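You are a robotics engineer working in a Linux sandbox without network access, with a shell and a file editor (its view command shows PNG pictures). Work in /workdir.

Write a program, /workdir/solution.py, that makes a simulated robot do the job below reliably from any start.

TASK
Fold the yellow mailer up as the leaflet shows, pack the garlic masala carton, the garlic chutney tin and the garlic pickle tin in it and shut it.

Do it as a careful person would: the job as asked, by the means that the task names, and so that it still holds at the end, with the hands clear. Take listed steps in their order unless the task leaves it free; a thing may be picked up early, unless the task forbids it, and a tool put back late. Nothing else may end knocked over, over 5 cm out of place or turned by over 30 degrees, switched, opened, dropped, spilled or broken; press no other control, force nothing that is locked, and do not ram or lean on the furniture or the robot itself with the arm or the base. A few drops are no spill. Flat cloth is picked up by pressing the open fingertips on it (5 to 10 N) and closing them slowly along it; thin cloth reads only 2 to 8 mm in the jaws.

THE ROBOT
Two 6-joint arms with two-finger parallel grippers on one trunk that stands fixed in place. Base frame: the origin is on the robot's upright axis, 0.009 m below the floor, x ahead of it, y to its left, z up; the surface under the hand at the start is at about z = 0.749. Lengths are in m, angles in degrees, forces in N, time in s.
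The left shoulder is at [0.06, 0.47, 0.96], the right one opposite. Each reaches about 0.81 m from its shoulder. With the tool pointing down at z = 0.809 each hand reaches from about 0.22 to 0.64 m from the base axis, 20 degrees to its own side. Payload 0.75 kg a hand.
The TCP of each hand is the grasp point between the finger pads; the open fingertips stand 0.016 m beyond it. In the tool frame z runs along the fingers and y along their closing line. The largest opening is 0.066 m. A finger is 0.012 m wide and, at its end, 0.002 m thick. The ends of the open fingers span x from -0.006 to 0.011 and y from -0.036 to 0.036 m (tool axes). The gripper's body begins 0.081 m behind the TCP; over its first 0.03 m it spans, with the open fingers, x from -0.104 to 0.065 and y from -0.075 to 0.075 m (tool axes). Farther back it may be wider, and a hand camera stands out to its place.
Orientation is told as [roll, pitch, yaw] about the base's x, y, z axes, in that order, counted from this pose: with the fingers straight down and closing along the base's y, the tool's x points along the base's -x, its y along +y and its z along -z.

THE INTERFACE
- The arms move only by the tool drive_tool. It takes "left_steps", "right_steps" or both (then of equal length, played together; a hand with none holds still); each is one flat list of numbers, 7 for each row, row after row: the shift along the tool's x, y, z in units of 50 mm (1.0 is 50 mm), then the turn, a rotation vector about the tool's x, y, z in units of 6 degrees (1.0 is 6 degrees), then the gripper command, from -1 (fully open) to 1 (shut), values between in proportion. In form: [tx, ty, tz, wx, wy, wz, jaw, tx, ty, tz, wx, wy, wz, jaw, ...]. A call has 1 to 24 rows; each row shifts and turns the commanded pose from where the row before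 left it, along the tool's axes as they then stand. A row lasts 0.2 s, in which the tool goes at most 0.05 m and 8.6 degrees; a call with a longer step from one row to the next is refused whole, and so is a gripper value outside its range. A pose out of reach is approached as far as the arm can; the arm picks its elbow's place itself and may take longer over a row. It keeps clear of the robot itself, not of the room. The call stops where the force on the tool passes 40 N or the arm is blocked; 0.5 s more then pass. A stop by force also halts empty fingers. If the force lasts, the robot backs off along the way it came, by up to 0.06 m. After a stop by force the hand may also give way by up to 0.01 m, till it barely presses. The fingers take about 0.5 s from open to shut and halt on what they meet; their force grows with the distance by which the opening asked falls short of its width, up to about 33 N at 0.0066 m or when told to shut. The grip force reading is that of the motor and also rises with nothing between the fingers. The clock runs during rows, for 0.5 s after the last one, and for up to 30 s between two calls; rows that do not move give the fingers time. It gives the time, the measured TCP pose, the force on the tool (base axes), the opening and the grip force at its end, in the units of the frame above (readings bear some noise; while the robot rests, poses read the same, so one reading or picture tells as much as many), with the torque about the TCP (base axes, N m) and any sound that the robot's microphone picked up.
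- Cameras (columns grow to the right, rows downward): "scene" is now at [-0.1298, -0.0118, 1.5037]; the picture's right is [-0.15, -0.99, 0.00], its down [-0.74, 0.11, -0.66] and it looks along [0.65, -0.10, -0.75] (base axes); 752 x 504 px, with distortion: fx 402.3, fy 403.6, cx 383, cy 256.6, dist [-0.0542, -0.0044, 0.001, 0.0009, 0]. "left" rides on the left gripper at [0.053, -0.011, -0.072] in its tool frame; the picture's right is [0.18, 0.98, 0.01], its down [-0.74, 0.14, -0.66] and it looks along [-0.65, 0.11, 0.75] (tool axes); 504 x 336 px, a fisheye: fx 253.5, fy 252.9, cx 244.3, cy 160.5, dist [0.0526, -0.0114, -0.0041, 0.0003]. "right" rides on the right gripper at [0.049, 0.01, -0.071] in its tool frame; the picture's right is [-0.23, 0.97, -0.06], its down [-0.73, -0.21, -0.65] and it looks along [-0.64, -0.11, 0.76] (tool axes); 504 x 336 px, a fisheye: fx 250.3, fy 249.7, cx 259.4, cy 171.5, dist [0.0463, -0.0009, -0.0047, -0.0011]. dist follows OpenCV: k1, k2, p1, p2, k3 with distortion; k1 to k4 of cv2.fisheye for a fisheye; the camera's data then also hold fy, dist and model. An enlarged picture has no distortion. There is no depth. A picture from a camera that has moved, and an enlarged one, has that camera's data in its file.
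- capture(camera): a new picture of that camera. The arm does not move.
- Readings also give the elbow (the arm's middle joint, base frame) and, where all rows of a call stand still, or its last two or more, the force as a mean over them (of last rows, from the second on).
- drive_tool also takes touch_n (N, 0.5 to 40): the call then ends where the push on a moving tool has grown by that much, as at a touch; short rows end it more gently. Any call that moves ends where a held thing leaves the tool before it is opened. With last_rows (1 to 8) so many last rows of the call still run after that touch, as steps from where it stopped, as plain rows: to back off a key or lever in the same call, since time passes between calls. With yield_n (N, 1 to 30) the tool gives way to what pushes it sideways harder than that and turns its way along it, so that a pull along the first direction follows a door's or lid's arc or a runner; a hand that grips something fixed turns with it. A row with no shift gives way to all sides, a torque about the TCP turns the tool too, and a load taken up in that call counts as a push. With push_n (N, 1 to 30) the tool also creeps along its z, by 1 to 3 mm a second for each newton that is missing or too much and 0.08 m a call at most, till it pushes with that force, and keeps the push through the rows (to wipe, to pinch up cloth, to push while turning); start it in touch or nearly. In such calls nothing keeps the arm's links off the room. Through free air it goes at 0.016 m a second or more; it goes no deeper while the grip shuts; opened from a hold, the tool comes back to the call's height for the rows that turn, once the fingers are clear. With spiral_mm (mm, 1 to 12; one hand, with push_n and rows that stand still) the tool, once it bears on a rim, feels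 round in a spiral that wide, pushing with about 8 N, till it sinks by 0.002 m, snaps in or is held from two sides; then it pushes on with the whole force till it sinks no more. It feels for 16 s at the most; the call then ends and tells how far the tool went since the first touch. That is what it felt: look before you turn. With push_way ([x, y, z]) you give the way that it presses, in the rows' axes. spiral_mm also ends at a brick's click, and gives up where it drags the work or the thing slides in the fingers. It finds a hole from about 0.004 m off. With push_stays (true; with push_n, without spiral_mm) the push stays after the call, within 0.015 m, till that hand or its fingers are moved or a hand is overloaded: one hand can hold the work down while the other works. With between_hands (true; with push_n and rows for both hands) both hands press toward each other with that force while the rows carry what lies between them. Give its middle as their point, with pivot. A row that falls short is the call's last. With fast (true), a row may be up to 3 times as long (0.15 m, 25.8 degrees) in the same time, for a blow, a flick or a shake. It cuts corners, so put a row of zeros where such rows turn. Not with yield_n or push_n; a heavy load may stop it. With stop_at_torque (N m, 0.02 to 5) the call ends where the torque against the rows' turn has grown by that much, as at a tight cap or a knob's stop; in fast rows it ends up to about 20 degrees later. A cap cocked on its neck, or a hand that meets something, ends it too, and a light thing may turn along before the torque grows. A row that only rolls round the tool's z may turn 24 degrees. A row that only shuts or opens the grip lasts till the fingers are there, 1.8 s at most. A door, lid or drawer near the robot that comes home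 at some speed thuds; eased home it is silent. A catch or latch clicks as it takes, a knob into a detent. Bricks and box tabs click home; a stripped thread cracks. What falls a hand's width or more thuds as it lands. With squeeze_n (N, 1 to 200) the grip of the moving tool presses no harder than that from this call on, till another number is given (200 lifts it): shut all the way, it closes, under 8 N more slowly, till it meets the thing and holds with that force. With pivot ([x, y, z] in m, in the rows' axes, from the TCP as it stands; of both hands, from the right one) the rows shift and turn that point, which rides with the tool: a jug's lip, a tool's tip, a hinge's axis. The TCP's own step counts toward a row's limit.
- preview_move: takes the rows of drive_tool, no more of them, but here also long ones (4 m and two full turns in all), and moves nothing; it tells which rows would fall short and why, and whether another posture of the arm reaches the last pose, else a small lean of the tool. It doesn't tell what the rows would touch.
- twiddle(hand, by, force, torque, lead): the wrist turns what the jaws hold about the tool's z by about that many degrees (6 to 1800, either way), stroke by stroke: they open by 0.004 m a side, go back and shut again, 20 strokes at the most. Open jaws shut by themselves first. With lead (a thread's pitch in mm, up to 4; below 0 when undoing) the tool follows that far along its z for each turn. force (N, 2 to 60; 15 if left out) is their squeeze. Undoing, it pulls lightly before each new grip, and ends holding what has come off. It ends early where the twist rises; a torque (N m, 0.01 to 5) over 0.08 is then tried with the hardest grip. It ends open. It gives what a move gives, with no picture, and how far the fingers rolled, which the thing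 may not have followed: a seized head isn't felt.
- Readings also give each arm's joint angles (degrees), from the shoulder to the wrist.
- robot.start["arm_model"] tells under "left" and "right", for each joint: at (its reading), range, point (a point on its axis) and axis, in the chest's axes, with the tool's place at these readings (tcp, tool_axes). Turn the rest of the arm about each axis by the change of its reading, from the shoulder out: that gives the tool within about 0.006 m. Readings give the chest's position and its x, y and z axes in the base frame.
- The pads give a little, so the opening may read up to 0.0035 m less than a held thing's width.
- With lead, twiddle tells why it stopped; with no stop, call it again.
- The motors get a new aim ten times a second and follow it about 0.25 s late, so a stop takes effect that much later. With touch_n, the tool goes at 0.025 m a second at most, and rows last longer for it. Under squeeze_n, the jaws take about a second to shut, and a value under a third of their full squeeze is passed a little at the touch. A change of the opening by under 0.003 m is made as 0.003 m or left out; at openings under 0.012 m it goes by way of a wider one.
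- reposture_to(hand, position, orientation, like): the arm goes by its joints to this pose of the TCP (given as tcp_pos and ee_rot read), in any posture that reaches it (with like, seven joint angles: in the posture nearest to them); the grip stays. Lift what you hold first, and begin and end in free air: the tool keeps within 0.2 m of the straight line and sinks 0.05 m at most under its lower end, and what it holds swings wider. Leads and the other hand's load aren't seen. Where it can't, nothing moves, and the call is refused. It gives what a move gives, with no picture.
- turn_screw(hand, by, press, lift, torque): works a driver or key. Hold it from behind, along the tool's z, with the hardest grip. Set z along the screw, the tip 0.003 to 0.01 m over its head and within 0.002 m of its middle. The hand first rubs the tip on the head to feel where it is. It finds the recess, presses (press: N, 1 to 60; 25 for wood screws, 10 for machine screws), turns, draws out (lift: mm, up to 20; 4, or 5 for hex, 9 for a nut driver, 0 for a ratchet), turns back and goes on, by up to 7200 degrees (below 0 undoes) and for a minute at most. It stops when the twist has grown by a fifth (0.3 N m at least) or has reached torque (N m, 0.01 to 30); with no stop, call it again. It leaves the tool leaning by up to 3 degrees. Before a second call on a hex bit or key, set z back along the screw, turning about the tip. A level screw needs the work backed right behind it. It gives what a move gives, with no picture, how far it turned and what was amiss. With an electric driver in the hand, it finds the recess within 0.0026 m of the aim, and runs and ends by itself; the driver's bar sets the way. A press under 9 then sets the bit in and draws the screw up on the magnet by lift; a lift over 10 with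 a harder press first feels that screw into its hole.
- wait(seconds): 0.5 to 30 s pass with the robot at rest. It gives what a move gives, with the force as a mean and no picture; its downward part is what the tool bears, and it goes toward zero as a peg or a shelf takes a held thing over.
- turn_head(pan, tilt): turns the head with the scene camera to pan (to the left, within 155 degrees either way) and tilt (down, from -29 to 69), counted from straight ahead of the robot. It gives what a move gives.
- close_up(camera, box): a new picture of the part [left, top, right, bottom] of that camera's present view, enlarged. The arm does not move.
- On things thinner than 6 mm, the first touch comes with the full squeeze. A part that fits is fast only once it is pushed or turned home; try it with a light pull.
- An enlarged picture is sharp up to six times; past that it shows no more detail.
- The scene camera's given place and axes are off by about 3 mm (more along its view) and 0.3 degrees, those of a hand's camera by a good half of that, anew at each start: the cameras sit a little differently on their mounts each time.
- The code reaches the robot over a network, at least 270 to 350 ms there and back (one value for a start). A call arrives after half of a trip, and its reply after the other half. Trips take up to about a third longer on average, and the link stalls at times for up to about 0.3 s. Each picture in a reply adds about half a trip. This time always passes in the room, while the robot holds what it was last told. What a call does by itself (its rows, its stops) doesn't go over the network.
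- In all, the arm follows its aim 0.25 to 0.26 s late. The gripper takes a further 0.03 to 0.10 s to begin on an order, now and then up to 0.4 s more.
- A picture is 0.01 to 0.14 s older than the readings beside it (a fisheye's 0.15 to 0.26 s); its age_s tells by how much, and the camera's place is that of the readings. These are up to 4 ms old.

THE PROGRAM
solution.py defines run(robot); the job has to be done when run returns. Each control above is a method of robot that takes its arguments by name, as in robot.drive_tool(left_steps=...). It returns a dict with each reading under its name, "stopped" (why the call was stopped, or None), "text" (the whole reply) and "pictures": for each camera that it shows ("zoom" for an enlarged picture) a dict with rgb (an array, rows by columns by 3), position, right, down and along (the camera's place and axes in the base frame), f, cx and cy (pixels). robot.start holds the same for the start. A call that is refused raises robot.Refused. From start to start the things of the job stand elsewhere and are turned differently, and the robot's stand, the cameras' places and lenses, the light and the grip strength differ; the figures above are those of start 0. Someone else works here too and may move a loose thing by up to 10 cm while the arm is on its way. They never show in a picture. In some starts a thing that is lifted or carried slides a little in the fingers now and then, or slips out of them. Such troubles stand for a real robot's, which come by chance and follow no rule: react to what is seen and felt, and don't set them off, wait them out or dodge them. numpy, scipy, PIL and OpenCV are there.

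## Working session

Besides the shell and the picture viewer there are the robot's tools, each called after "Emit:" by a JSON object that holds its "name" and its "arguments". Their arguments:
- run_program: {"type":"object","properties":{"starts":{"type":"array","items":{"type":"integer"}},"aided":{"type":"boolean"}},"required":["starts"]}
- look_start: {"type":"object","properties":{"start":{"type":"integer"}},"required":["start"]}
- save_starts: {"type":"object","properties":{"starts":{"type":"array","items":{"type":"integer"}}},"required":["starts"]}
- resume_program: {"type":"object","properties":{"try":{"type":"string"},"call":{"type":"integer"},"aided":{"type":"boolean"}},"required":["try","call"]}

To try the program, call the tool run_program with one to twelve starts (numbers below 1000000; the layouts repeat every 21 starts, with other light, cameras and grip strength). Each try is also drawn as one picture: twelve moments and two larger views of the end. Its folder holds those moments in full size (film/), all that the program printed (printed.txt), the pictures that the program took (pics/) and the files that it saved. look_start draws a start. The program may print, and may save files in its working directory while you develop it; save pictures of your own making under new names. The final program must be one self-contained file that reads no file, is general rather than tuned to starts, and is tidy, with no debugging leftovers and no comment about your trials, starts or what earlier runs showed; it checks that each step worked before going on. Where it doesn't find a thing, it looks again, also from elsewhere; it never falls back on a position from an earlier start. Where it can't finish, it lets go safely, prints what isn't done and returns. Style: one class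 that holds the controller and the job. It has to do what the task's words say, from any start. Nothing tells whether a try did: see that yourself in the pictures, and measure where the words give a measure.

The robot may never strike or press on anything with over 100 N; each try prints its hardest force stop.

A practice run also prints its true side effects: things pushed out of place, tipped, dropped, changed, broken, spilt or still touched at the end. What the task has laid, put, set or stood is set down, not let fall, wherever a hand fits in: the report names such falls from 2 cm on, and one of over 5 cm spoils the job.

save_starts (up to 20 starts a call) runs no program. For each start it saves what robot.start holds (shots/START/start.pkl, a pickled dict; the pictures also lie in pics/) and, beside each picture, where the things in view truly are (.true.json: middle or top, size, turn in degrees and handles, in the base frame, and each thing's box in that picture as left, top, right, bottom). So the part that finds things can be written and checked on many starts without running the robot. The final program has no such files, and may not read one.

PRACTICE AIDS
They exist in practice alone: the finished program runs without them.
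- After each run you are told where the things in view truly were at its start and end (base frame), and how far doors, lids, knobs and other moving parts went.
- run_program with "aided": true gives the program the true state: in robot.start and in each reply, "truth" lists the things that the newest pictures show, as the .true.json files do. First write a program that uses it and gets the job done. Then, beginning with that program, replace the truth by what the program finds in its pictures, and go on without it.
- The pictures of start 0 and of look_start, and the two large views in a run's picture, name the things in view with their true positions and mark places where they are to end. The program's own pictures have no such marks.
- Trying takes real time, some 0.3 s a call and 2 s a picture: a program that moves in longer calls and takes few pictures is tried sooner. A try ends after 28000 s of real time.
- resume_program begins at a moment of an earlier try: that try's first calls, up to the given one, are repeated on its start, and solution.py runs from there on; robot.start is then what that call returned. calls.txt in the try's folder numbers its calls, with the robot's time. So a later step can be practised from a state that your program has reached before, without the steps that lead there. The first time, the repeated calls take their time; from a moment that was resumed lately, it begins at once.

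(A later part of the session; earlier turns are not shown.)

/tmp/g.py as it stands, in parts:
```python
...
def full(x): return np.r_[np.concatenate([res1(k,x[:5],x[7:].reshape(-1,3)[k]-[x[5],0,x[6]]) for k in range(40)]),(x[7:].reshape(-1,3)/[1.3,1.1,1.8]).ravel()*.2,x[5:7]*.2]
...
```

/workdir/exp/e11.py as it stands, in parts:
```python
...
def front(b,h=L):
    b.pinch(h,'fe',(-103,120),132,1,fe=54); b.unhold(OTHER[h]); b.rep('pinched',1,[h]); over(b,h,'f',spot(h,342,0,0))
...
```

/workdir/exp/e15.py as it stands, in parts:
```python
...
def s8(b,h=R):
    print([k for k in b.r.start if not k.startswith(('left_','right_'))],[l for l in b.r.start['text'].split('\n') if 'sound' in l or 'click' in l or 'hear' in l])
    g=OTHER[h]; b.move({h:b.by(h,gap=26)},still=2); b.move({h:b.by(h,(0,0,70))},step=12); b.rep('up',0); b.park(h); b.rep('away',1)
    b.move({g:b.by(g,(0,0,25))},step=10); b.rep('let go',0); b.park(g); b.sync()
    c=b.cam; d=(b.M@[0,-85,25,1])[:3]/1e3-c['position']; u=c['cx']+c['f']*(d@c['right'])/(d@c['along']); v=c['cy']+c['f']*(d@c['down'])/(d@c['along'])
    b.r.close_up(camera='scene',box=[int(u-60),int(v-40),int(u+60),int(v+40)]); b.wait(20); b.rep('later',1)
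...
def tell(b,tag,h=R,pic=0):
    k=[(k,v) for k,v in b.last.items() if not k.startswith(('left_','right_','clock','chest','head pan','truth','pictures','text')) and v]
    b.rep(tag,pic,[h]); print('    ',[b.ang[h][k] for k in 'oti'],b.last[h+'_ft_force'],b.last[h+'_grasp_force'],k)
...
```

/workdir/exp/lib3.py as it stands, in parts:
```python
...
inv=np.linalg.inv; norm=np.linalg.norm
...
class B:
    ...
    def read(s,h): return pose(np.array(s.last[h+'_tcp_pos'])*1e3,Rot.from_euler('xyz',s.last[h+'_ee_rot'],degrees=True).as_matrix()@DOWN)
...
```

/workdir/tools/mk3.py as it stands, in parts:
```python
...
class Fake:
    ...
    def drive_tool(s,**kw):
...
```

```bash
cd /workdir && cat > src/a_head.py <<'E'
"""Fold a roll-end mailer from its flat blank, pack three goods in it and shut it.

Lengths are in mm, angles in degrees and forces in N. The mailer's frame has its origin in the
middle of the base panel, x toward the lid and z up. Moves on the mailer are written for the left
hand and mirrored for the right one. Card springs back, so each crease is folded far beyond its
right angle, held there and eased back.
"""
import cv2
import numpy as np
from numpy.linalg import inv, norm
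from scipy.ndimage import map_coordinates
from scipy.optimize import least_squares
from scipy.spatial.transform import Rotation

LEFT, RIGHT = "left", "right"
SIDE = {LEFT: 1, RIGHT: -1}
OTHER = {LEFT: RIGHT, RIGHT: LEFT}

# The robot. Its deck reaches out to DECK[0] and up to DECK[1].
DOWN = np.diag([-1.0, 1.0, -1.0])
SHOULDER = {h: np.array([60.0, 470.0 * side, 960.0]) for h, side in SIDE.items()}
UPPER_ARM, FOREARM, WRIST = np.array([59.55, 0.0, 300.0]), 300.0, 199.7
TIP = np.array([2.5, 0.0, 16.0])
DECK = (178, 833)
OPEN = 66
HOME = (5, -20, 125)
JOINT_RANGE = np.array([[-175, -104, 12, -175, -105, -175], [175, 70, 165, 175, 126, 175]])
JOINT_STIFFNESS = np.array([43, 265, 227, 10, 37, 10.4])
FINGER_EDGES = np.array([[(-9.7, 42.4, -3.45), (-3.15, 32.4, 14.55)],
                         [(-0.67, 33.15, 16.55), (6.33, 33.15, 16.55)],
                         [(8.7, 33.93, 14.55), (12.84, 40.94, -3.45)]])
FINGER_BALLS = np.array([(2, 2, 10, 7), (1, 7, -6, 13), (-1, 13, -28, 21), (-2, 14, -56, 30)])
HAND_BALLS = np.array([(0, -55, -90, 24), (0, 55, -90, 24), (0, -22, -90, 30), (0, 22, -90, 30),
                       (51, 0, -72, 20), (-45, 0, -100, 22), (-85, 0, -110, 33),
                       (0, 0, -130, 40), (0, 0, -165, 40)])

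# The goods, in the order of packing: colour channel, height, place in the tray, lean of the hand.
GOODS = {"pickle tin": (2, 24, (31, -32), 25),
         "chutney tin": (1, 21, (-27, -27), 0),
         "masala carton": (0, 20, (4, 37), 10)}

# The blank's panels: parent, distance and direction of the crease, outline on the left half.
EAR = [(121.5, 95), (119, 127), (106, 151), (69.5, 151), (65.8, 147.5), (65.8, 95)]
SLOT = [(19.5, 88.8), (19.5, 93.8), (45, 93.8), (45, 88.8)]
PANELS = {
    "base": (None, 0, 0, [(61.5, 98.1), (-61.5, 98.1)]),
    "back": ("base", 61.5, 0, [(124.8, 95), (61.5, 95)]),
    "front": ("base", 61.5, 180, [(-61.5, 95), (-124, 95), (-124, 11), (-116, 8), (-113, 1)]),
    "lid": ("back", 124.8, 0, [(244.8, 87), (124.8, 87)]),
    "flap": ("lid", 244.8, 0, [(300.3, 62), (298.8, 69.7), (294.4, 76.1), (288, 80.5),
                               (280, 82), (244.8, 82)]),
    "wing": ("lid", 87, 90, [(237.5, 87), (217, 140), (176.5, 140), (150, 122), (139, 112),
                             (131, 100), (127, 87)]),
    "back_ear": ("back", 95, 90, EAR),
    "front_ear": ("front", 95, 90, [(-x, y) for x, y in EAR[::-1]]),
    "outer": ("base", 98.1, 90, [(61.5, 98.1), (61.5, 161.3), (-61.5, 161.3), (-61.5, 98.1)]),
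    "top": ("outer", 161.3, 90, [(58.5, 161.3), (58.5, 168.1), (-58.5, 168.1), (-58.5, 161.3)]),
    "inner": ("top", 168.1, 90, [(58.5, 168.1), (55.5, 228), (-55.5, 228), (-58.5, 168.1)]),
}
PARTS = [(name, side) for name, panel in PANELS.items() for side in (1, -1)
         if side == 1 or panel[2] == 90]


def cos(angle):
    return np.cos(np.radians(angle))


def sin(angle):
    return np.sin(np.radians(angle))


def bearing(x, y):
    return np.degrees(np.arctan2(y, x))


def unit(vectors):
    return vectors / (norm(vectors, axis=-1, keepdims=True) + 1e-9)


def rot(axis, angle):
    c, s = cos(angle), sin(angle)
    return np.array({"x": [[1, 0, 0], [0, c, -s], [0, s, c]],
                     "y": [[c, 0, s], [0, 1, 0], [-s, 0, c]],
                     "z": [[c, -s, 0], [s, c, 0], [0, 0, 1]]}[axis])


def to_turn(matrix):
    return Rotation.from_matrix(matrix).as_rotvec(degrees=True)


def from_turn(vector):
    return Rotation.from_rotvec(vector, degrees=True).as_matrix()


def pose(position=(0, 0, 0), axes=np.eye(3)):
    matrix = np.eye(4)
    matrix[:3, :3], matrix[:3, 3] = axes, position
    return matrix


def apply(matrix, points):
    return np.asarray(points) @ matrix[:3, :3].T + matrix[:3, 3]


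def heading(matrix):
    return bearing(*matrix[:2, 0])


def nudge(change, pivot=np.zeros(3)):
    """The rigid motion that turns by change[3:6] about the pivot and shifts by change[:3]."""
    axes = from_turn(change[3:6])
    return pose(pivot - axes @ pivot + change[:3], axes)


def difference(a, b):
    """Shift and turn from pose a to pose b."""
    return np.r_[b[:3, 3] - a[:3, 3], to_turn(b[:3, :3] @ a[:3, :3].T)]


def blend(a, b, share):
    return nudge(difference(a, b) * share, a[:3, 3]) @ a


def steps_between(a, b, step, turn):
    change = difference(a, b)
    return max(norm(change[:3]) / step, norm(change[3:]) / turn, 0.1)


def hand(point=(0, 0, 0), tilt=0, toward=90, spin=0, lean=0):
    """Fingertips at a point: spun, tilted toward a direction, then leaned toward the front."""
    axes = rot("y", -lean) @ rot("z", toward - 90) @ rot("x", -tilt) @ rot("z", spin)
    return pose(point, axes @ DOWN)


def forward(h, q):
    """The tool's pose and the elbow's place at these joint angles."""
    axes = rot("z", -SIDE[h] * q[0]) @ rot("y", q[1])
    elbow = SHOULDER[h] + axes @ UPPER_ARM
    axes = axes @ rot("y", q[2])
    wrist = elbow + axes[:, 2] * FOREARM
    axes = axes @ rot("z", -SIDE[h] * q[3]) @ rot("y", q[4]) @ rot("z", -SIDE[h] * q[5])
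    return pose(wrist + axes[:, 2] * WRIST, axes), elbow


def inverse(h, tool, bend):
    """Joint angles for a tool pose, with the wrist bent down (bend 1) or up (bend -1)."""
    x, y, z = tool[:3, 3] - tool[:3, 2] * WRIST - SHOULDER[h]
    far, slope, upper = norm([x, y, z]), bearing(z, np.hypot(x, y)), norm(UPPER_ARM)

    def corner(a, b):
        return np.degrees(np.arccos(np.clip((a * a + far * far - b * b) / (2 * a * far), -1, 1)))

    shoulder = slope - corner(upper, FOREARM) - bearing(UPPER_ARM[2], UPPER_ARM[0])
    forearm = slope + corner(FOREARM, upper)
    rest = bend * (rot("z", bearing(x, y)) @ rot("y", forearm)).T @ tool[:3, :3]
    return np.array([-SIDE[h] * bearing(x, y), shoulder, forearm - shoulder,
                     -SIDE[h] * bearing(rest[0, 2], rest[1, 2]),
                     bend * np.degrees(np.arccos(np.clip(bend * rest[2, 2], -1, 1))),
                     -SIDE[h] * bearing(-rest[2, 0], rest[2, 1])])


def crease(name, side, angle):
    """The motion of a panel against its parent."""
    _, distance, direction, _ = PANELS[name]
    along = rot("z", direction * side)
    axes = along @ rot("y", -angle) @ along.T
    return pose(distance * (along[:, 0] - axes @ along[:, 0]), axes)


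def frame(name, angles):
    """The motion of a left or middle panel from its place in the flat blank."""
    if name == "base":
        return np.eye(4)
    return frame(PANELS[name][0], angles) @ crease(name, 1, angles.get(name, 0))


def part(name, side):
    return PARTS.index((name, side if PANELS[name][2] == 90 else 1))


def project(view, points):
    seen = apply(inv(view["pose"]), points)
    flat = seen[..., :2] / np.maximum(seen[..., 2:], 1)
    if "dist" in view:
        radius = norm(flat, axis=-1, keepdims=True) + 1e-9
        if view["model"] == "fisheye":
            angle = np.arctan(radius)
            flat *= angle / radius * np.polyval([*view["dist"][::-1], 1], angle ** 2)
        else:
            flat *= np.polyval([*view["dist"][1::-1], 1], np.minimum(radius ** 2, 2.5))
    return flat * [view["f"], view.get("fy", view["f"])] + [view["cx"], view["cy"]]


def sample(image, pixels):
    return map_coordinates(image, [pixels[..., 1], pixels[..., 0]], order=1, cval=np.nan)


def find_edges(image, pixels, normals, reach):
    """How far along each normal the picture darkens most, and by what share it does."""
    offsets = np.linspace(-reach, reach, 41)
    line = pixels[:, None] + normals[:, None] * offsets[:, None]
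    light, dark = sample(image, line - normals[:, None]), sample(image, line + normals[:, None])
    drop = np.nan_to_num(light - dark)
    best = np.arange(len(pixels)), (drop * (1 - 0.3 * (offsets / reach) ** 2)).argmax(1)
    return offsets[best[1]], drop[best] / (np.nan_to_num(light[best]) + 0.5)


E
cat > src/b_arm.py <<'E'
class MailerJob:
    """The arms' controller, the perception and the steps of the job."""

    def __init__(self, robot):
        self.robot = robot
        self.reply = robot.start
        self.clicks = 0
        self.aim = {h: self.reading(h) for h in SIDE}
        self.want = {h: self.joints(h) for h in SIDE}
        self.gap = {h: OPEN for h in SIDE}
        self.force = {h: np.zeros(3) for h in SIDE}
        self.sliding = {h: np.zeros(6) for h in SIDE}
        self.droop = {h: np.zeros(6) for h in SIDE}
        self.errors = {h: np.zeros((3, 6)) for h in SIDE}  # of the joints, the stand, the camera
        self.pinched = {}
        self.mailer = pose((330, 0, 745))
        self.folds = np.zeros(len(PARTS))
        self.goods = {}
        self.scene = self.table = self.leaflet = None
        self.build_blank()

    # ------------------------------------------------------------------ the arms

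    def reading(self, h):
        axes = Rotation.from_euler("xyz", self.reply[h + "_ee_rot"], degrees=True).as_matrix()
        return pose(np.array(self.reply[h + "_tcp_pos"]) * 1e3, axes @ DOWN)

    def joints(self, h):
        return inverse(h, self.reading(h), 1 if self.reply[h + "_joint angles"][-2] > 0 else -1)

    def width(self, h):
        return self.reply[h + "_gripper_width"] * 1e3

    def bend(self, h):
        return 1 if self.want[h][4] > 0 else -1

    def tool(self, h, q):
        """Where the tool truly is when the joints read q."""
        joints, stand, _ = self.errors[h]
        return nudge(stand, SHOULDER[h]) @ forward(h, q + joints)[0]

    def solve(self, h, tips, bend=None):
        """The joint readings that truly bring the fingertips to a pose."""
        joints, stand, _ = self.errors[h]
        tool = inv(nudge(stand, SHOULDER[h])) @ tips @ pose(-TIP)
        return inverse(h, tool, bend or self.bend(h)) - joints

    def tips(self, h):
        return self.tool(h, self.want[h]) @ pose(TIP)

    def at(self, h, tips, gap=0, force=(0, 0, 0), mailer=None):
        """A target (pose, opening, force) from one in the mailer's frame."""
        mirror = np.diag([1, SIDE[h], 1, 1])
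        place = (self.mailer if mailer is None else mailer) @ mirror
        return place @ tips @ mirror, gap, place[:3, :3] @ force

    def by(self, h, shift=(0, 0, 0), back=0, gap=None):
        """The present target, shifted in the mailer's axes and drawn back along the fingers."""
        shift = self.mailer[:3, :3] @ (np.array(shift) * [1, SIDE[h], 1])
        tips = pose(shift) @ self.tips(h) @ pose((0, 0, -back))
        return tips, self.gap[h] if gap is None else gap, np.zeros(3)

    def balls(self, h, q, gap):
        """Centres and radii of balls that cover the fingers, the hand and the forearm."""
        fingers = [(FINGER_BALLS + [0, gap / 2, 0, 0]) * [1, side, 1, 1] for side in (1, -1)]
        balls, tool = np.vstack([*fingers, HAND_BALLS]), self.tool(h, q)
        forearm = np.linspace(apply(tool, (0, 0, -WRIST)), forward(h, q)[1], 9)
        return np.vstack([apply(tool, balls[:, :3]), forearm]), np.r_[balls[:, 3], [36] * 9]

    def margin(self, h, tips, gap=OPEN, bend=1):
        """How far a pose keeps from the joints' ends, the deck, the table and the leaflet."""
        q = self.solve(h, tips, bend)
        centres, radii = self.balls(h, q, gap)
        rooms = [(centres[:, ::2] - DECK).max(1), centres[:, 2] - self.mailer[2, 3] + 10]
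        if self.leaflet is not None:
            x, y, z = apply(inv(self.leaflet), centres).T
            rooms.append(np.maximum(0.25 * z - x, abs(y) - 230))
        return min((q - JOINT_RANGE[0]).min(), (JOINT_RANGE[1] - q).min(), abs(q[4]) - 12,
                   (np.array(rooms) - radii).min())

    def move(self, ways, step=25, turn=6, **options):
        """Take each hand along straight lines through its targets."""
        ways = {h: way if isinstance(way, list) else [way] for h, way in ways.items()}
        now, plan = {h: (self.tips(h), self.gap[h], self.force[h]) for h in ways}, []
        for k in range(max(map(len, ways.values()))):
            goal = {h: way[min(k, len(way) - 1)] for h, way in ways.items()}
            count = np.ceil(max(max(steps_between(now[h][0], goal[h][0], step, turn),
                                    norm(goal[h][2] - now[h][2]) / 2) for h in ways))
            for share in np.arange(1, count + 1) / count:
                plan.append({h: (self.solve(h, blend(now[h][0], goal[h][0], share)),
                                 *(a + (b - a) * share for a, b in zip(now[h][1:], goal[h][1:])))
                             for h in ways})
            now = goal
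        return self.play(plan, **options)

    def swing(self, ways, gap=None):
        """Take each arm through its postures, along straight lines of the joint angles."""
        paths = {h: [self.want[h]] for h in ways}
        for h, path in paths.items():
            for q in ways[h]:
                tools = [forward(h, p)[0] for p in np.linspace(path[-1], q, 9)]
                count = max(8 * max(steps_between(a, b, 42, 7.8) for a, b in zip(tools, tools[1:])),
                            abs(q - path[-1]).max() / 14)
                path += list(np.linspace(path[-1], q, int(count) + 2)[1:])
        return self.play([{h: (path[min(k, len(path) - 1)], self.gap[h] if gap is None else gap,
                               np.zeros(3)) for h, path in paths.items()}
                          for k in range(1, max(map(len, paths.values())))])

    def command(self, h, q, force):
        """The pose to ask of the soft joints so that they reach q and push with the force."""
        self.sliding[h] = np.clip(self.sliding[h] + (q - self.want[h]) / 0.08, -1, 1)
        load = 0.2 + 0.5 * sin(q[1] + 11) + 0.25 * sin(q[1] + q[2])
        friction = np.array([0.15, load, 0.37, 0.22, 0.2, 0.18]) * self.sliding[h]
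        sag = np.array([0, load - 0.38, -0.05, 0, 0.15, 0]) + self.droop[h]
        push = np.zeros(6)
        if force.any():
            ends = np.array([apply(forward(h, q + d)[0], TIP) for d in np.eye(7, 6) * 0.01])
            torque = (ends[:6] - ends[6]) / np.radians(0.01) @ force / 1e3
            push = np.degrees(torque / JOINT_STIFFNESS)
        return forward(h, q + friction - sag + push)[0]

    def play(self, plan, still=0, free=False, **options):
        """Drive through a plan of (joints, opening, force); false if a force stopped it.

        With free, the plan ends in free air, and the joints' droop is learnt from it.
        """
        hands = list(plan[0])
        for _ in range(4):
            if self.send(self.rows(plan), still, options):
                break
            for h in hands:
                self.aim[h], self.want[h] = self.reading(h), self.joints(h)
                self.force[h] = np.zeros(3)
            if self.reply["stopped"] and "held thing" not in self.reply["text"]:
                return False
            off = [sum(norm(row[h][0] - self.want[h]) for h in hands) for row in plan]
            plan = plan[np.argmin(off) + 1:] or plan[-1:]
        for h in hands:
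            lag = self.joints(h) - self.want[h]
            if abs(lag).max() > 25:
                raise RuntimeError(f"the {h} arm does not follow")
            if free:
                self.droop[h] = np.clip(self.droop[h] + 0.7 * lag, -1.5, 1.5)
        return True

    def rows(self, plan):
        rows = {h: [] for h in plan[0]}
        for entry in plan:
            goals = {}
            for h, (q, gap, force) in entry.items():
                goals[h] = self.command(h, q, force)
                self.want[h], self.gap[h], self.force[h] = q, gap, force
            count = np.ceil(max(steps_between(self.aim[h], goals[h], 48, 8.4) for h in goals))
            for h, goal in goals.items():
                for left in np.arange(count, 0, -1):
                    aim = blend(self.aim[h], goal, 1 / left)
                    change, self.aim[h] = inv(self.aim[h]) @ aim, aim
                    rows[h].append([*change[:3, 3] / 50, *to_turn(change[:3, :3]) / 6,
                                    np.clip(1 - 2 * self.gap[h] / OPEN, -1, 1)])
        return rows

    def send(self, rows, still, options):
        """Play rows in as many calls as they take; false if one of them ended early."""
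        rows = {h: np.array(some + [[0] * 6 + some[-1][6:]] * still) for h, some in rows.items()}
        for k in range(0, max(map(len, rows.values())), 24):
            steps = {h + "_steps": some[k:k + 24].ravel().tolist() for h, some in rows.items()}
            self.reply = self.robot.drive_tool(**steps, **options)
            self.clicks += str(self.reply.get("heard")).count("click")
            if self.reply["stopped"] or any(words in self.reply["text"]
                                            for words in ("out of reach", "held thing")):
                return False
        return True

    def wait(self, seconds):
        self.reply = self.robot.wait(seconds=seconds)

    def home(self, *hands):
        self.swing({h: [np.r_[HOME, self.want[h][3:]]] for h in hands})

    def go(self, h, target, bend=1):
        """Travel to a target in free air; the wrist makes its large turns at home."""
        q, gap = self.solve(h, target[0], bend), target[1]
        way = [np.r_[HOME, self.want[h][3:]], np.r_[HOME, q[3:]], q]
        if bend != self.bend(h):
            across = np.r_[HOME, 0, 25 * bend, (q[5] + self.want[h][5]) / 2]
            self.swing({h: [way.pop(0), across * [1, 1, 1, 1, -1, 1]]}, gap)
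            self.want[h], self.aim[h] = across, forward(h, across)[0]
            turn = Rotation.from_matrix(self.aim[h][:3, :3] @ DOWN).as_euler("xyz", degrees=True)
            self.reply = self.robot.reposture_to(
                hand=h, position=(self.aim[h][:3, 3] / 1e3).tolist(), orientation=turn.tolist(),
                like=np.insert(across, 2, 0).tolist())
        elif abs(q - self.want[h])[3:].max() < 50:
            way = [q]
        if not self.swing({h: way}, gap):
            raise RuntimeError(f"the {h} arm met something on its way")

E
cat > src/c_eyes.py <<'E'
    # ------------------------------------------------------------------ seeing the mailer

    def build_blank(self):
        """Sample the panels' edges on both faces and draw a map of the flat blank."""
        self.map = np.full((500, 500), 255, np.uint8)
        edges = []
        for k, (name, side) in enumerate(PARTS):
            half = np.array(PANELS[name][3], float)
            both = [half, half[::-1] * [1, -1]]
            loops = [both[side < 0] if PANELS[name][2] == 90 else np.vstack(both)]
            cv2.fillPoly(self.map, [np.int32(np.round(loops[0] + [150, 250]))], k)
            if name == "base":
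                loops += [(np.array(SLOT) * [x, y])[::x * y] for x in (1, -1) for y in (1, -1)]
            for loop in loops:
                for a, b in zip(loop, np.roll(loop, -1, 0)):
                    count, (x, y) = int(norm(b - a) // 4), unit(b - a)
                    edges += [[*a + (b - a) * (i + 0.5) / count, face, y, -x, 0, k]
                              for i in range(count) for face in (1.5, -1.5)]
        edges = np.array(edges)
        self.points, self.outward, self.owner = edges[:, :3], edges[:, 3:6], edges[:, 6].astype(int)
        self.cut = self.panel_at(self.points + 2 * self.outward) == 255

    def panel_at(self, points):
        cell = np.clip(np.round(points[..., :2] + [150, 250]), 0, 499).astype(int)
        return self.map[cell[..., 1], cell[..., 0]]

    def angles(self, h):
        return {name: self.folds[part(name, SIDE[h])] for name in PANELS}

    def expect(self, h, **angles):
        for name, angle in angles.items():
            self.folds[part(name, SIDE[h])] = angle

    def shape(self, place, folds):
        """The panels' frames and the edge samples in the base frame."""
        frames = [place]
        for (name, side), angle in zip(PARTS[1:], folds[1:]):
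            frames.append(frames[part(PANELS[name][0], side)] @ crease(name, side, angle))
        frames = np.array(frames)
        own = frames[self.owner]
        return frames, np.einsum("nij,nj->ni", own[:, :3, :3], self.points) + own[:, :3, 3]

    def picture(self, camera, box=None):
        """A picture with its camera's true pose, its yellowness and what hides things in it."""
        if box is None:
            reply = self.robot.capture(camera=camera)
        else:
            reply = self.robot.close_up(camera=camera, box=box)
        view = dict(reply["pictures"][camera if box is None else "zoom"])
        view["pose"] = pose(np.array(view["position"]) * 1e3,
                            np.c_[view["right"], view["down"], view["along"]])
        if camera in SIDE:
            view["mount"] = inv(self.reading(camera)) @ view["pose"]
            view["pose"] = self.camera(camera, self.joints(camera), view["mount"])
        smooth = cv2.GaussianBlur(np.float32(view["rgb"]), (0, 0), 0.9)
        yellow = np.maximum(smooth[..., 1] - smooth[..., 2], 0)
        view["yellow"] = yellow / max(np.percentile(yellow, 98), 30)
        view["arms"] = [self.balls(h, self.joints(h), self.width(h)) for h in SIDE]
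        return view

    def camera(self, h, q, mount):
        return self.tool(h, q) @ nudge(self.errors[h][2]) @ mount

    def outline(self, view, place, folds):
        """The edge samples at which the yellow should end, their pixels and their normals."""
        frames, points = self.shape(place, folds)
        eye, axes = view["pose"][:3, 3], frames[self.owner, :3, :3]
        rays, ranges = unit(points - eye), norm(points - eye, axis=1)
        outward = np.einsum("nij,nj->ni", axes, self.outward)
        face = axes[:, :, 2] * self.points[:, 2:]
        pixels = project(view, points)
        seen = ((pixels > 6) & (pixels < np.array(view["yellow"].shape[::-1]) - 7)).all(1)
        if eye[0] < DECK[0]:
            seen &= eye[0] + rays[:, 0] * (DECK[1] - eye[2]) / rays[:, 2] > DECK[0] + 8
        for centres, radii in view["arms"]:
            along, away = rays @ (centres - eye).T, norm(centres - eye, axis=1)
            seen &= ~((away ** 2 - along ** 2 < (radii + 3) ** 2) & (along > radii + 10)
                      & (along < ranges[:, None] + radii)).any(1)
        on_card, probes = np.zeros(len(points), bool), [points, points - face + 3 * outward]
        for k, back in enumerate(inv(frames)):
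            start, ends = apply(back, eye), apply(back, probes)
            share = start[2] / (start[2] - ends[..., 2] + 1e-9)
            hit = self.panel_at(start + (ends - start) * share[..., None]) == k
            seen &= ~(hit[0] & (self.owner != k) & ((1 - share[0]) * ranges > 2))
            on_card |= hit[1]
        flank = (outward * rays).sum(1)
        flutes = self.cut & (flank < -0.35)
        seen &= np.where((face * rays).sum(1) < 0, flutes | ~on_card, flutes & on_card)
        dark = project(view, points + np.where(flank[:, None] < -0.35, -face, outward)) - pixels
        normals = unit(project(view, points + np.cross(outward, face)) - pixels)[:, ::-1] * [1, -1]
        normals *= np.sign((normals * dark).sum(1))[:, None]
        return seen, pixels[seen], normals[seen]

    def search(self, view, place, pivot, spread):
        """The mailer's best pose within a wide spread, by a shrinking random search."""
        seen = self.outline({**view, "arms": []}, place, self.folds)[0]
        frames, points = self.shape(place, self.folds)
        outward = np.einsum("nij,nj->ni", frames[self.owner, :3, :3], self.outward)[seen][::2]
        points, shade = points[seen][::2] - pivot, np.log(view["yellow"] + 0.25)
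        random = np.random.default_rng(0)
        tries = random.uniform(-1, 1, (6000, 6)) * spread
        for probe, scatter in ((14, 0.12), (10, 0.08), (7, 0.05), (5, 0.025), (3, 0)):
            turns, shifts = from_turn(tries[:, 3:]).transpose(0, 2, 1), pivot + tries[:, None, :3]
            light, dark = (sample(shade, project(view, (points + d * outward) @ turns + shifts))
                           for d in (-probe, probe))
            best = tries[np.argsort(-np.nansum(np.clip(light - dark, -0.45, 0.45), 1))[:20]]
            tries = np.repeat(best, 50, 0) + random.normal(size=(1000, 6)) * spread * scatter
        return nudge(best[0], pivot) @ place

    def align(self, view, place, folds, pivot, spread):
        """Pull the model's edges onto the picture's.

        Gives the pose, the folds, the share of edges that were met and the fit's covariance.
        """
        loose = np.flatnonzero(spread)
        prior, change = np.diag(np.r_[spread[loose], 0.5] ** -2.0), np.zeros(len(spread))

        def state(x):
            return nudge(x, pivot) @ place, folds + x[6:]

        for reach in (14, 9, 6, 4, 3, 2.5):
            seen, pixels, normals = self.outline(view, *state(change))
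            offsets, contrast = find_edges(view["yellow"], pixels, normals, reach)
            moved = [project(view, self.shape(*state(change + d))[1][seen])
                     for d in np.eye(len(change))[loose] * 0.1]
            slopes = np.c_[((moved - pixels) * normals).sum(2).T / 0.1, np.ones(len(pixels))]
            step = np.zeros(len(prior))
            for _ in range(6):
                miss = offsets - slopes @ step
                weight = np.clip(contrast / 0.08 - 0.5, 0, 1) / (1 + (4 * miss / reach) ** 2) / 2
                cover = inv(slopes.T * weight @ slopes + prior)
                step = cover @ (slopes.T @ (weight * offsets) - prior @ np.r_[change[loose], 0])
            change[loose] += step[:-1]
        met = ((abs(miss) < 1.5) & (contrast > 0.06)).sum() / max(len(miss), 60)
        return *state(change), met, cover

    def scan(self, view, k, angles):
        """Set one fold to the angle at which the picture shows the most of the model's edges."""
        scores = []
        for self.folds[k] in angles:
            _, pixels, normals = self.outline(view, self.mailer, self.folds)
            offsets, contrast = find_edges(view["yellow"], pixels, normals, 5)
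            found = np.clip(contrast / 0.08 - 0.5, 0, 1) * (1 - (offsets / 6) ** 2)
            scores.append((found - 0.45).sum())
        self.folds[k] = angles[np.argmax(scores)]

    def zoom(self, border):
        """A close-up of the mailer and of a border round it, in pixels."""
        pixels = project(self.scene, self.shape(self.mailer, self.folds)[1])
        corners = [pixels.min(0) - border, pixels.max(0) + border]
        corners = np.clip(corners, 0, self.scene["yellow"].shape[::-1])
        return self.picture("scene", [int(x) for x in corners.ravel()])

    def look(self, h=LEFT, height=0, **unsure):
        """Measure the mailer's pose and folds; true if it lies about where it was thought to.

        Folds named with a range of angles are searched over that range.
        """
        before = self.mailer
        spread = np.r_[8, 8, height, 0, 0, 3, 0, np.where(abs(self.folds[1:]) > 4, 4, 1.5)]
        for attempt in range(3):
            if attempt:
                self.mailer = self.search(self.zoom(90), before, before[:3, 3],
                                          np.array([80, 80, 0, 0, 0, 20]) * (attempt + 0.5))
            view, pivot = self.zoom(22), self.mailer[:3, 3]
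            if unsure:
                self.mailer = self.align(view, self.mailer, self.folds, pivot, spread)[0]
            for name, (low, high) in unsure.items():
                self.scan(view, part(name, SIDE[h]), np.arange(low, high + 1, 4.0))
                spread[6 + part(name, SIDE[h])] = 8
            place, folds, met, _ = self.align(view, self.mailer, self.folds, pivot, spread)
            if met > 0.6:
                self.mailer, self.folds = place, folds
                return steps_between(before, place, 12, 5) < 1
        self.mailer = before
        raise RuntimeError("the mailer is not in the shape that it should have")

    def find_blank(self):
        """Find the flat blank, and the table's height from its size in the picture."""
        for pan in (0, 30, -30):
            self.reply = self.robot.turn_head(pan=pan, tilt=52)
            self.scene = self.picture("scene")
            guess = pose(rot("z", pan) @ [340, 0, 745], rot("z", pan))
            self.mailer = self.search(self.scene, guess, guess[:3, 3], [140, 200, 0, 0, 0, 55])
            try:
                self.look(height=30)
                return self.look(height=5)
            except RuntimeError:
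                continue
        raise RuntimeError("the mailer is not to be seen")

    # ------------------------------------------------------------------ calibrating the arms

    def sighting(self, h, spread):
        """A hand camera's pose over the blank as its picture shows it, or None."""
        view, q = self.picture(h), self.joints(h)
        pivot = self.tool(h, q)[:3, 3]
        place = self.search(view, self.mailer, pivot, np.repeat(spread, 3))
        loose = np.r_[np.repeat([20, 8], 3), np.zeros(len(PARTS))]
        place, _, met, cover = self.align(view, place, self.folds, pivot, loose)
        if met < 0.6:
            return None
        noise = cover[:6, :6] + np.diag(np.repeat([0.4, 0.1], 3) ** 2)
        return {"joints": q, "mount": view["mount"], "view": view,
                "tool": self.mailer @ inv(place) @ view["pose"] @ inv(view["mount"]),
                "weight": inv(np.linalg.cholesky(noise))}

    @staticmethod
    def camera_shift(views):
        """How far a hand camera sits off its given place, from the open fingers' outlines."""
        red = np.mean([view["rgb"][..., 0] for view in views], 0) / 120
        view, shift = {**views[0], "pose": views[0]["mount"]}, np.zeros(3)
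        edges = np.array([np.linspace(*(edge * [1, side, 1])[::side], 10)
                          for side in (1, -1) for edge in FINGER_EDGES])

        def misses(x, ends, normals, clear):
            off = project(view, edges - x).reshape(-1, 2) - ends
            return np.r_[(off * normals).sum(1)[clear], 0.2 * x]

        for reach in (12, 6, 3, 2):
            pixels = project(view, edges - shift)
            normals = (unit(np.gradient(pixels, axis=1))[..., ::-1] * [1, -1]).reshape(-1, 2)
            offsets, contrast = find_edges(red, pixels.reshape(-1, 2), normals, reach)
            ends = pixels.reshape(-1, 2) + normals * offsets[:, None]
            shift = least_squares(misses, shift, loss="cauchy", f_scale=reach / 5,
                                  args=(ends, normals, contrast > 0.06)).x
        return shift

    def fit_errors(self, h, sightings):
        """Find the errors of an arm's joints, stand and camera that explain its sightings."""
        likely = np.zeros((3, 6))
        likely[2, :3] = self.camera_shift([seen["view"] for seen in sightings])
        spread = np.array([[2, 1.5, 1.5, 3, 3, 3], [4, 4, 4, 0.4, 0.4, 0.4],
                           [0.3, 0.3, 0.4, 0.2, 0.2, 0.2]])

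        def misses(x):
            self.errors[h] = x.reshape(3, 6)
            off = [seen["weight"] @ difference(self.camera(h, seen["joints"], np.eye(4)),
                                               seen["tool"]) for seen in sightings]
            return np.r_[np.ravel(off), ((self.errors[h] - likely) / spread).ravel()]

        fit = least_squares(misses, self.errors[h].ravel(), loss="soft_l1", f_scale=2, ftol=1e-4)
        self.errors[h] = fit.x.reshape(3, 6)

    def calibrate(self, h):
        """Look at the flat blank with a hand's camera from many sides and fit the arm's errors."""
        stations = [((70, 110, 120), 12, 110, -20), ((100, 150, 70), 5, 90, 10),
                    ((30, 120, 70), 40, 100, 0), ((110, 170, 60), 25, 30, -40),
                    ((20, 190, 50), 8, 90, -90), ((20, 20, 45), 20, 90, -80),
                    ((150, 110, 55), 35, 130, -110), ((130, 90, 50), 18, 150, -190)]
        sightings = []
        for (x, y, z), tilt, toward, spin in stations * 2:
            x, y, z = self.mailer[:3, 3] * [0.7, 0.8 * SIDE[h], 1] + [x + 100, y, z]
            tips = self.at(h, hand((x, y, z + 40 * (not sightings)), tilt, toward, spin),
                           mailer=np.eye(4))[0]
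            if self.margin(h, tips) < 3:
                continue
            self.swing({h: [self.solve(h, tips)]}, OPEN)
            self.move({h: self.by(h, (0, 0, -4))}, free=True)
            if len(sightings) % 4 == 0 and not self.look():
                sightings = []
            seen = self.sighting(h, (8, 3) if sightings else (20, 8))
            if seen:
                sightings.append(seen)
                self.fit_errors(h, sightings)
            if len(sightings) == len(stations):
                break
        self.move({h: self.by(h, (0, 0, 60))})
        self.home(h)
        if len(sightings) < 5:
            raise RuntimeError(f"the {h} hand's camera does not make out the blank")

E
cat > /tmp/t1.py <<'E'
import sys,pickle,json,time
exec(''.join(open(f'/workdir/src/{n}.py').read() for n in('a_head','b_arm','c_eyes')))
np.set_printoptions(precision=1,suppress=True,linewidth=200)
class R:
    def __init__(s,i): s.start=pickle.load(open(f'/workdir/shots/{i}/start.pkl','rb'))
    def turn_head(s,**k): return s.start
    def capture(s,camera): return s.start
    def close_up(s,camera,box): return {'pictures':{'zoom':s.start['pictures'][camera]}}
al=MailerJob.align
def align(s,*a):
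    o=al(s,*a); s.mets.append(round(float(o[2]),2)); return o
MailerJob.align=align
for i in range(int(sys.argv[1]),20,2):
    j=MailerJob(R(i)); j.mets=[]; t0=time.time(); j.find_blank(); t=[t for t in json.load(open(f'/workdir/shots/{i}/pics/000_scene.true.json'))['things'] if t['name']=='yellow mailer'][0]
    o=[]
    for h in SIDE:
        s=j.sighting(h,(20,8)); o.append(s and difference(j.reading(h),s['tool']))
    print(i,j.mailer[:3,3]-np.array(t['centre'])*1e3,round(heading(j.mailer)-t['yaw']-90,1),abs(j.folds).max().round(1),j.mets,*o,round(time.time()-t0))
E
export OMP_NUM_THREADS=1; (python /tmp/t1.py 0 & python /tmp/t1.py 1; wait) | sed 's/  */ /g'
```

```text
0 [-3. 2.8 4.4] -0.1 0.4 [0.92, 0.92, 0.9, 1.0] [-0.2 5.5 4.2 0.4 1.9 0.4] [-7.7 6.1 2.8 -5.1 -3.9 4.9] 1
2 [-6.1 -0.3 7.9] 0.2 0.6 [0.94, 0.95, 1.0, 1.0] [-9.7 -6.4 6.9 -2.1 0.4 1.1] [-5.2 7. 12.4 -1.9 0.2 2.5] 1
4 [ 4. -1.2 3.1] 0.6 0.4 [0.82, 0.82, 1.0, 1.0] [ 7. -3.8 6.7 1.7 0.6 -0.8] [ 4. 7. 0.7 0. -1.7 4.9] 1
6 [-2.7 -2.2 7.9] 0.3 0.5 [0.82, 0.82, 1.0, 1.0] [-4.8 -8.9 6.8 -0.2 -2.1 -0.5] [-0.4 -2.8 7.8 -0.9 2.4 2.1] 1
8 [-4.4 0.7 6.5] 0.0 0.6 [0.93, 0.92, 1.0, 0.99] [ 1.5 4.8 2.2 3.7 -0.7 -0.6] [-1.2 4.2 8.5 -1. -1.9 -2.5] 1
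10 [-3.4 1.6 7.6] 0.3 0.4 [0.84, 0.83, 1.0, 0.99] [-5.3 1.5 7.4 -1. 1. 2. ] [-4.1 8.6 5.7 -0.3 -0.7 1.4] 1
12 [-4.3 4.2 8.3] 0.5 0.5 [0.85, 0.86, 1.0, 0.99] [-8. 2.3 2.9 -0.8 -0.4 2.8] [-7.8 8.8 9.5 0.4 1. -2.6] 1
14 [-5.2 3.8 5.5] -0.6 0.8 [0.88, 0.87, 1.0, 0.99] [-6.3 4.4 2.7 -0.9 2. -2.6] [-1.8 7.6 1.3 -1.1 -0.8 -0.1] 1
16 [-7.1 4.7 8.8] -0.2 0.4 [0.85, 0.86, 1.0, 1.0] [-6.3 3.7 6.2 1.2 0.2 1.9] [-10.6 13.3 7.8 -1.1 -3.6 -4.5] 1
18 [-3.6 7.6 7.8] 0.0 0.5 [0.83, 0.83, 1.0, 0.99] [-4.5 0.5 6.7 -2.3 -0.4 1.4] [-4.6 11.5 7.6 -0.1 0.1 -2.8] 1
1 [-3.9 1.8 11.3] 0.2 0.5 [0.84, 0.84, 0.91, 0.99] [ 0. 1.6 3.8 2.4 -2.7 -2.1] [ 0.6 2.5 11.6 -1.4 2.8 -0.8] 1
3 [-5.7 1.9 2.4] 0.4 0.7 [0.79, 0.79, 1.0, 0.99] [-5.1 0.5 4.7 -2.7 3. 2.5] [ 2.2 2.9 2.2 -2.1 1.3 -0.8] 1
5 [ 1.2 -1. 8.7] 0.1 0.6 [0.95, 0.94, 1.0, 0.99] [ 3. 2.5 7.6 1.5 -2.4 -1.9] [ 2.4 7.8 14. -3.4 -4.2 0.7] 1
7 [-5.4 -1.3 10.4] -0.1 0.6 [0.82, 0.82, 1.0, 0.99] [-7.9 -3.7 11. -0.8 -0. 5. ] [-5.1 4.5 11. 0.9 -0.3 0.6] 1
9 [-3. -2.5 7.1] -0.3 0.4 [0.78, 0.78, 1.0, 0.96] [-0.7 -6.1 3.8 0. -0.1 -2.9] [-3.4 -4.2 -1.4 -0.9 -0.9 -3.5] 1
11 [-3.2 8.8 8.1] 0.4 0.4 [0.91, 0.91, 1.0, 0.99] [-4.1 7.1 3.2 -1.3 0.3 3.8] [ 2.4 12.2 6.7 -2.8 -0.8 1.2] 1
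13 [-4.8 4.7 4.8] 0.5 0.7 [0.91, 0.91, 1.0, 0.99] [-1.7 11.7 1.8 2.6 1.1 3. ] [-7.4 3.6 6.8 -1.7 1.3 -1.8] 1
15 [-12.7 2. 8.3] 0.6 0.6 [0.76, 0.76, 1.0, 0.93] [-10.2 1.6 6.2 1.4 -0.4 -1.8] [-8.2 5.2 7.3 0.9 1. -1.4] 1
17 [-3.2 3.3 4.2] -0.4 0.6 [0.97, 0.97, 1.0, 0.99] [-8.4 -3.7 6.3 -3.3 -0.3 -1.6] [-8.2 0.5 4.4 1.1 3.2 1.7] 1
19 [-5.4 -1.3 11. ] -0.3 0.6 [0.84, 0.84, 0.98, 0.99] [-9.2 -5.3 9.1 -1.7 0.2 0.1] [-7.8 2. 9. 0.4 -0.7 1.5] 1
```

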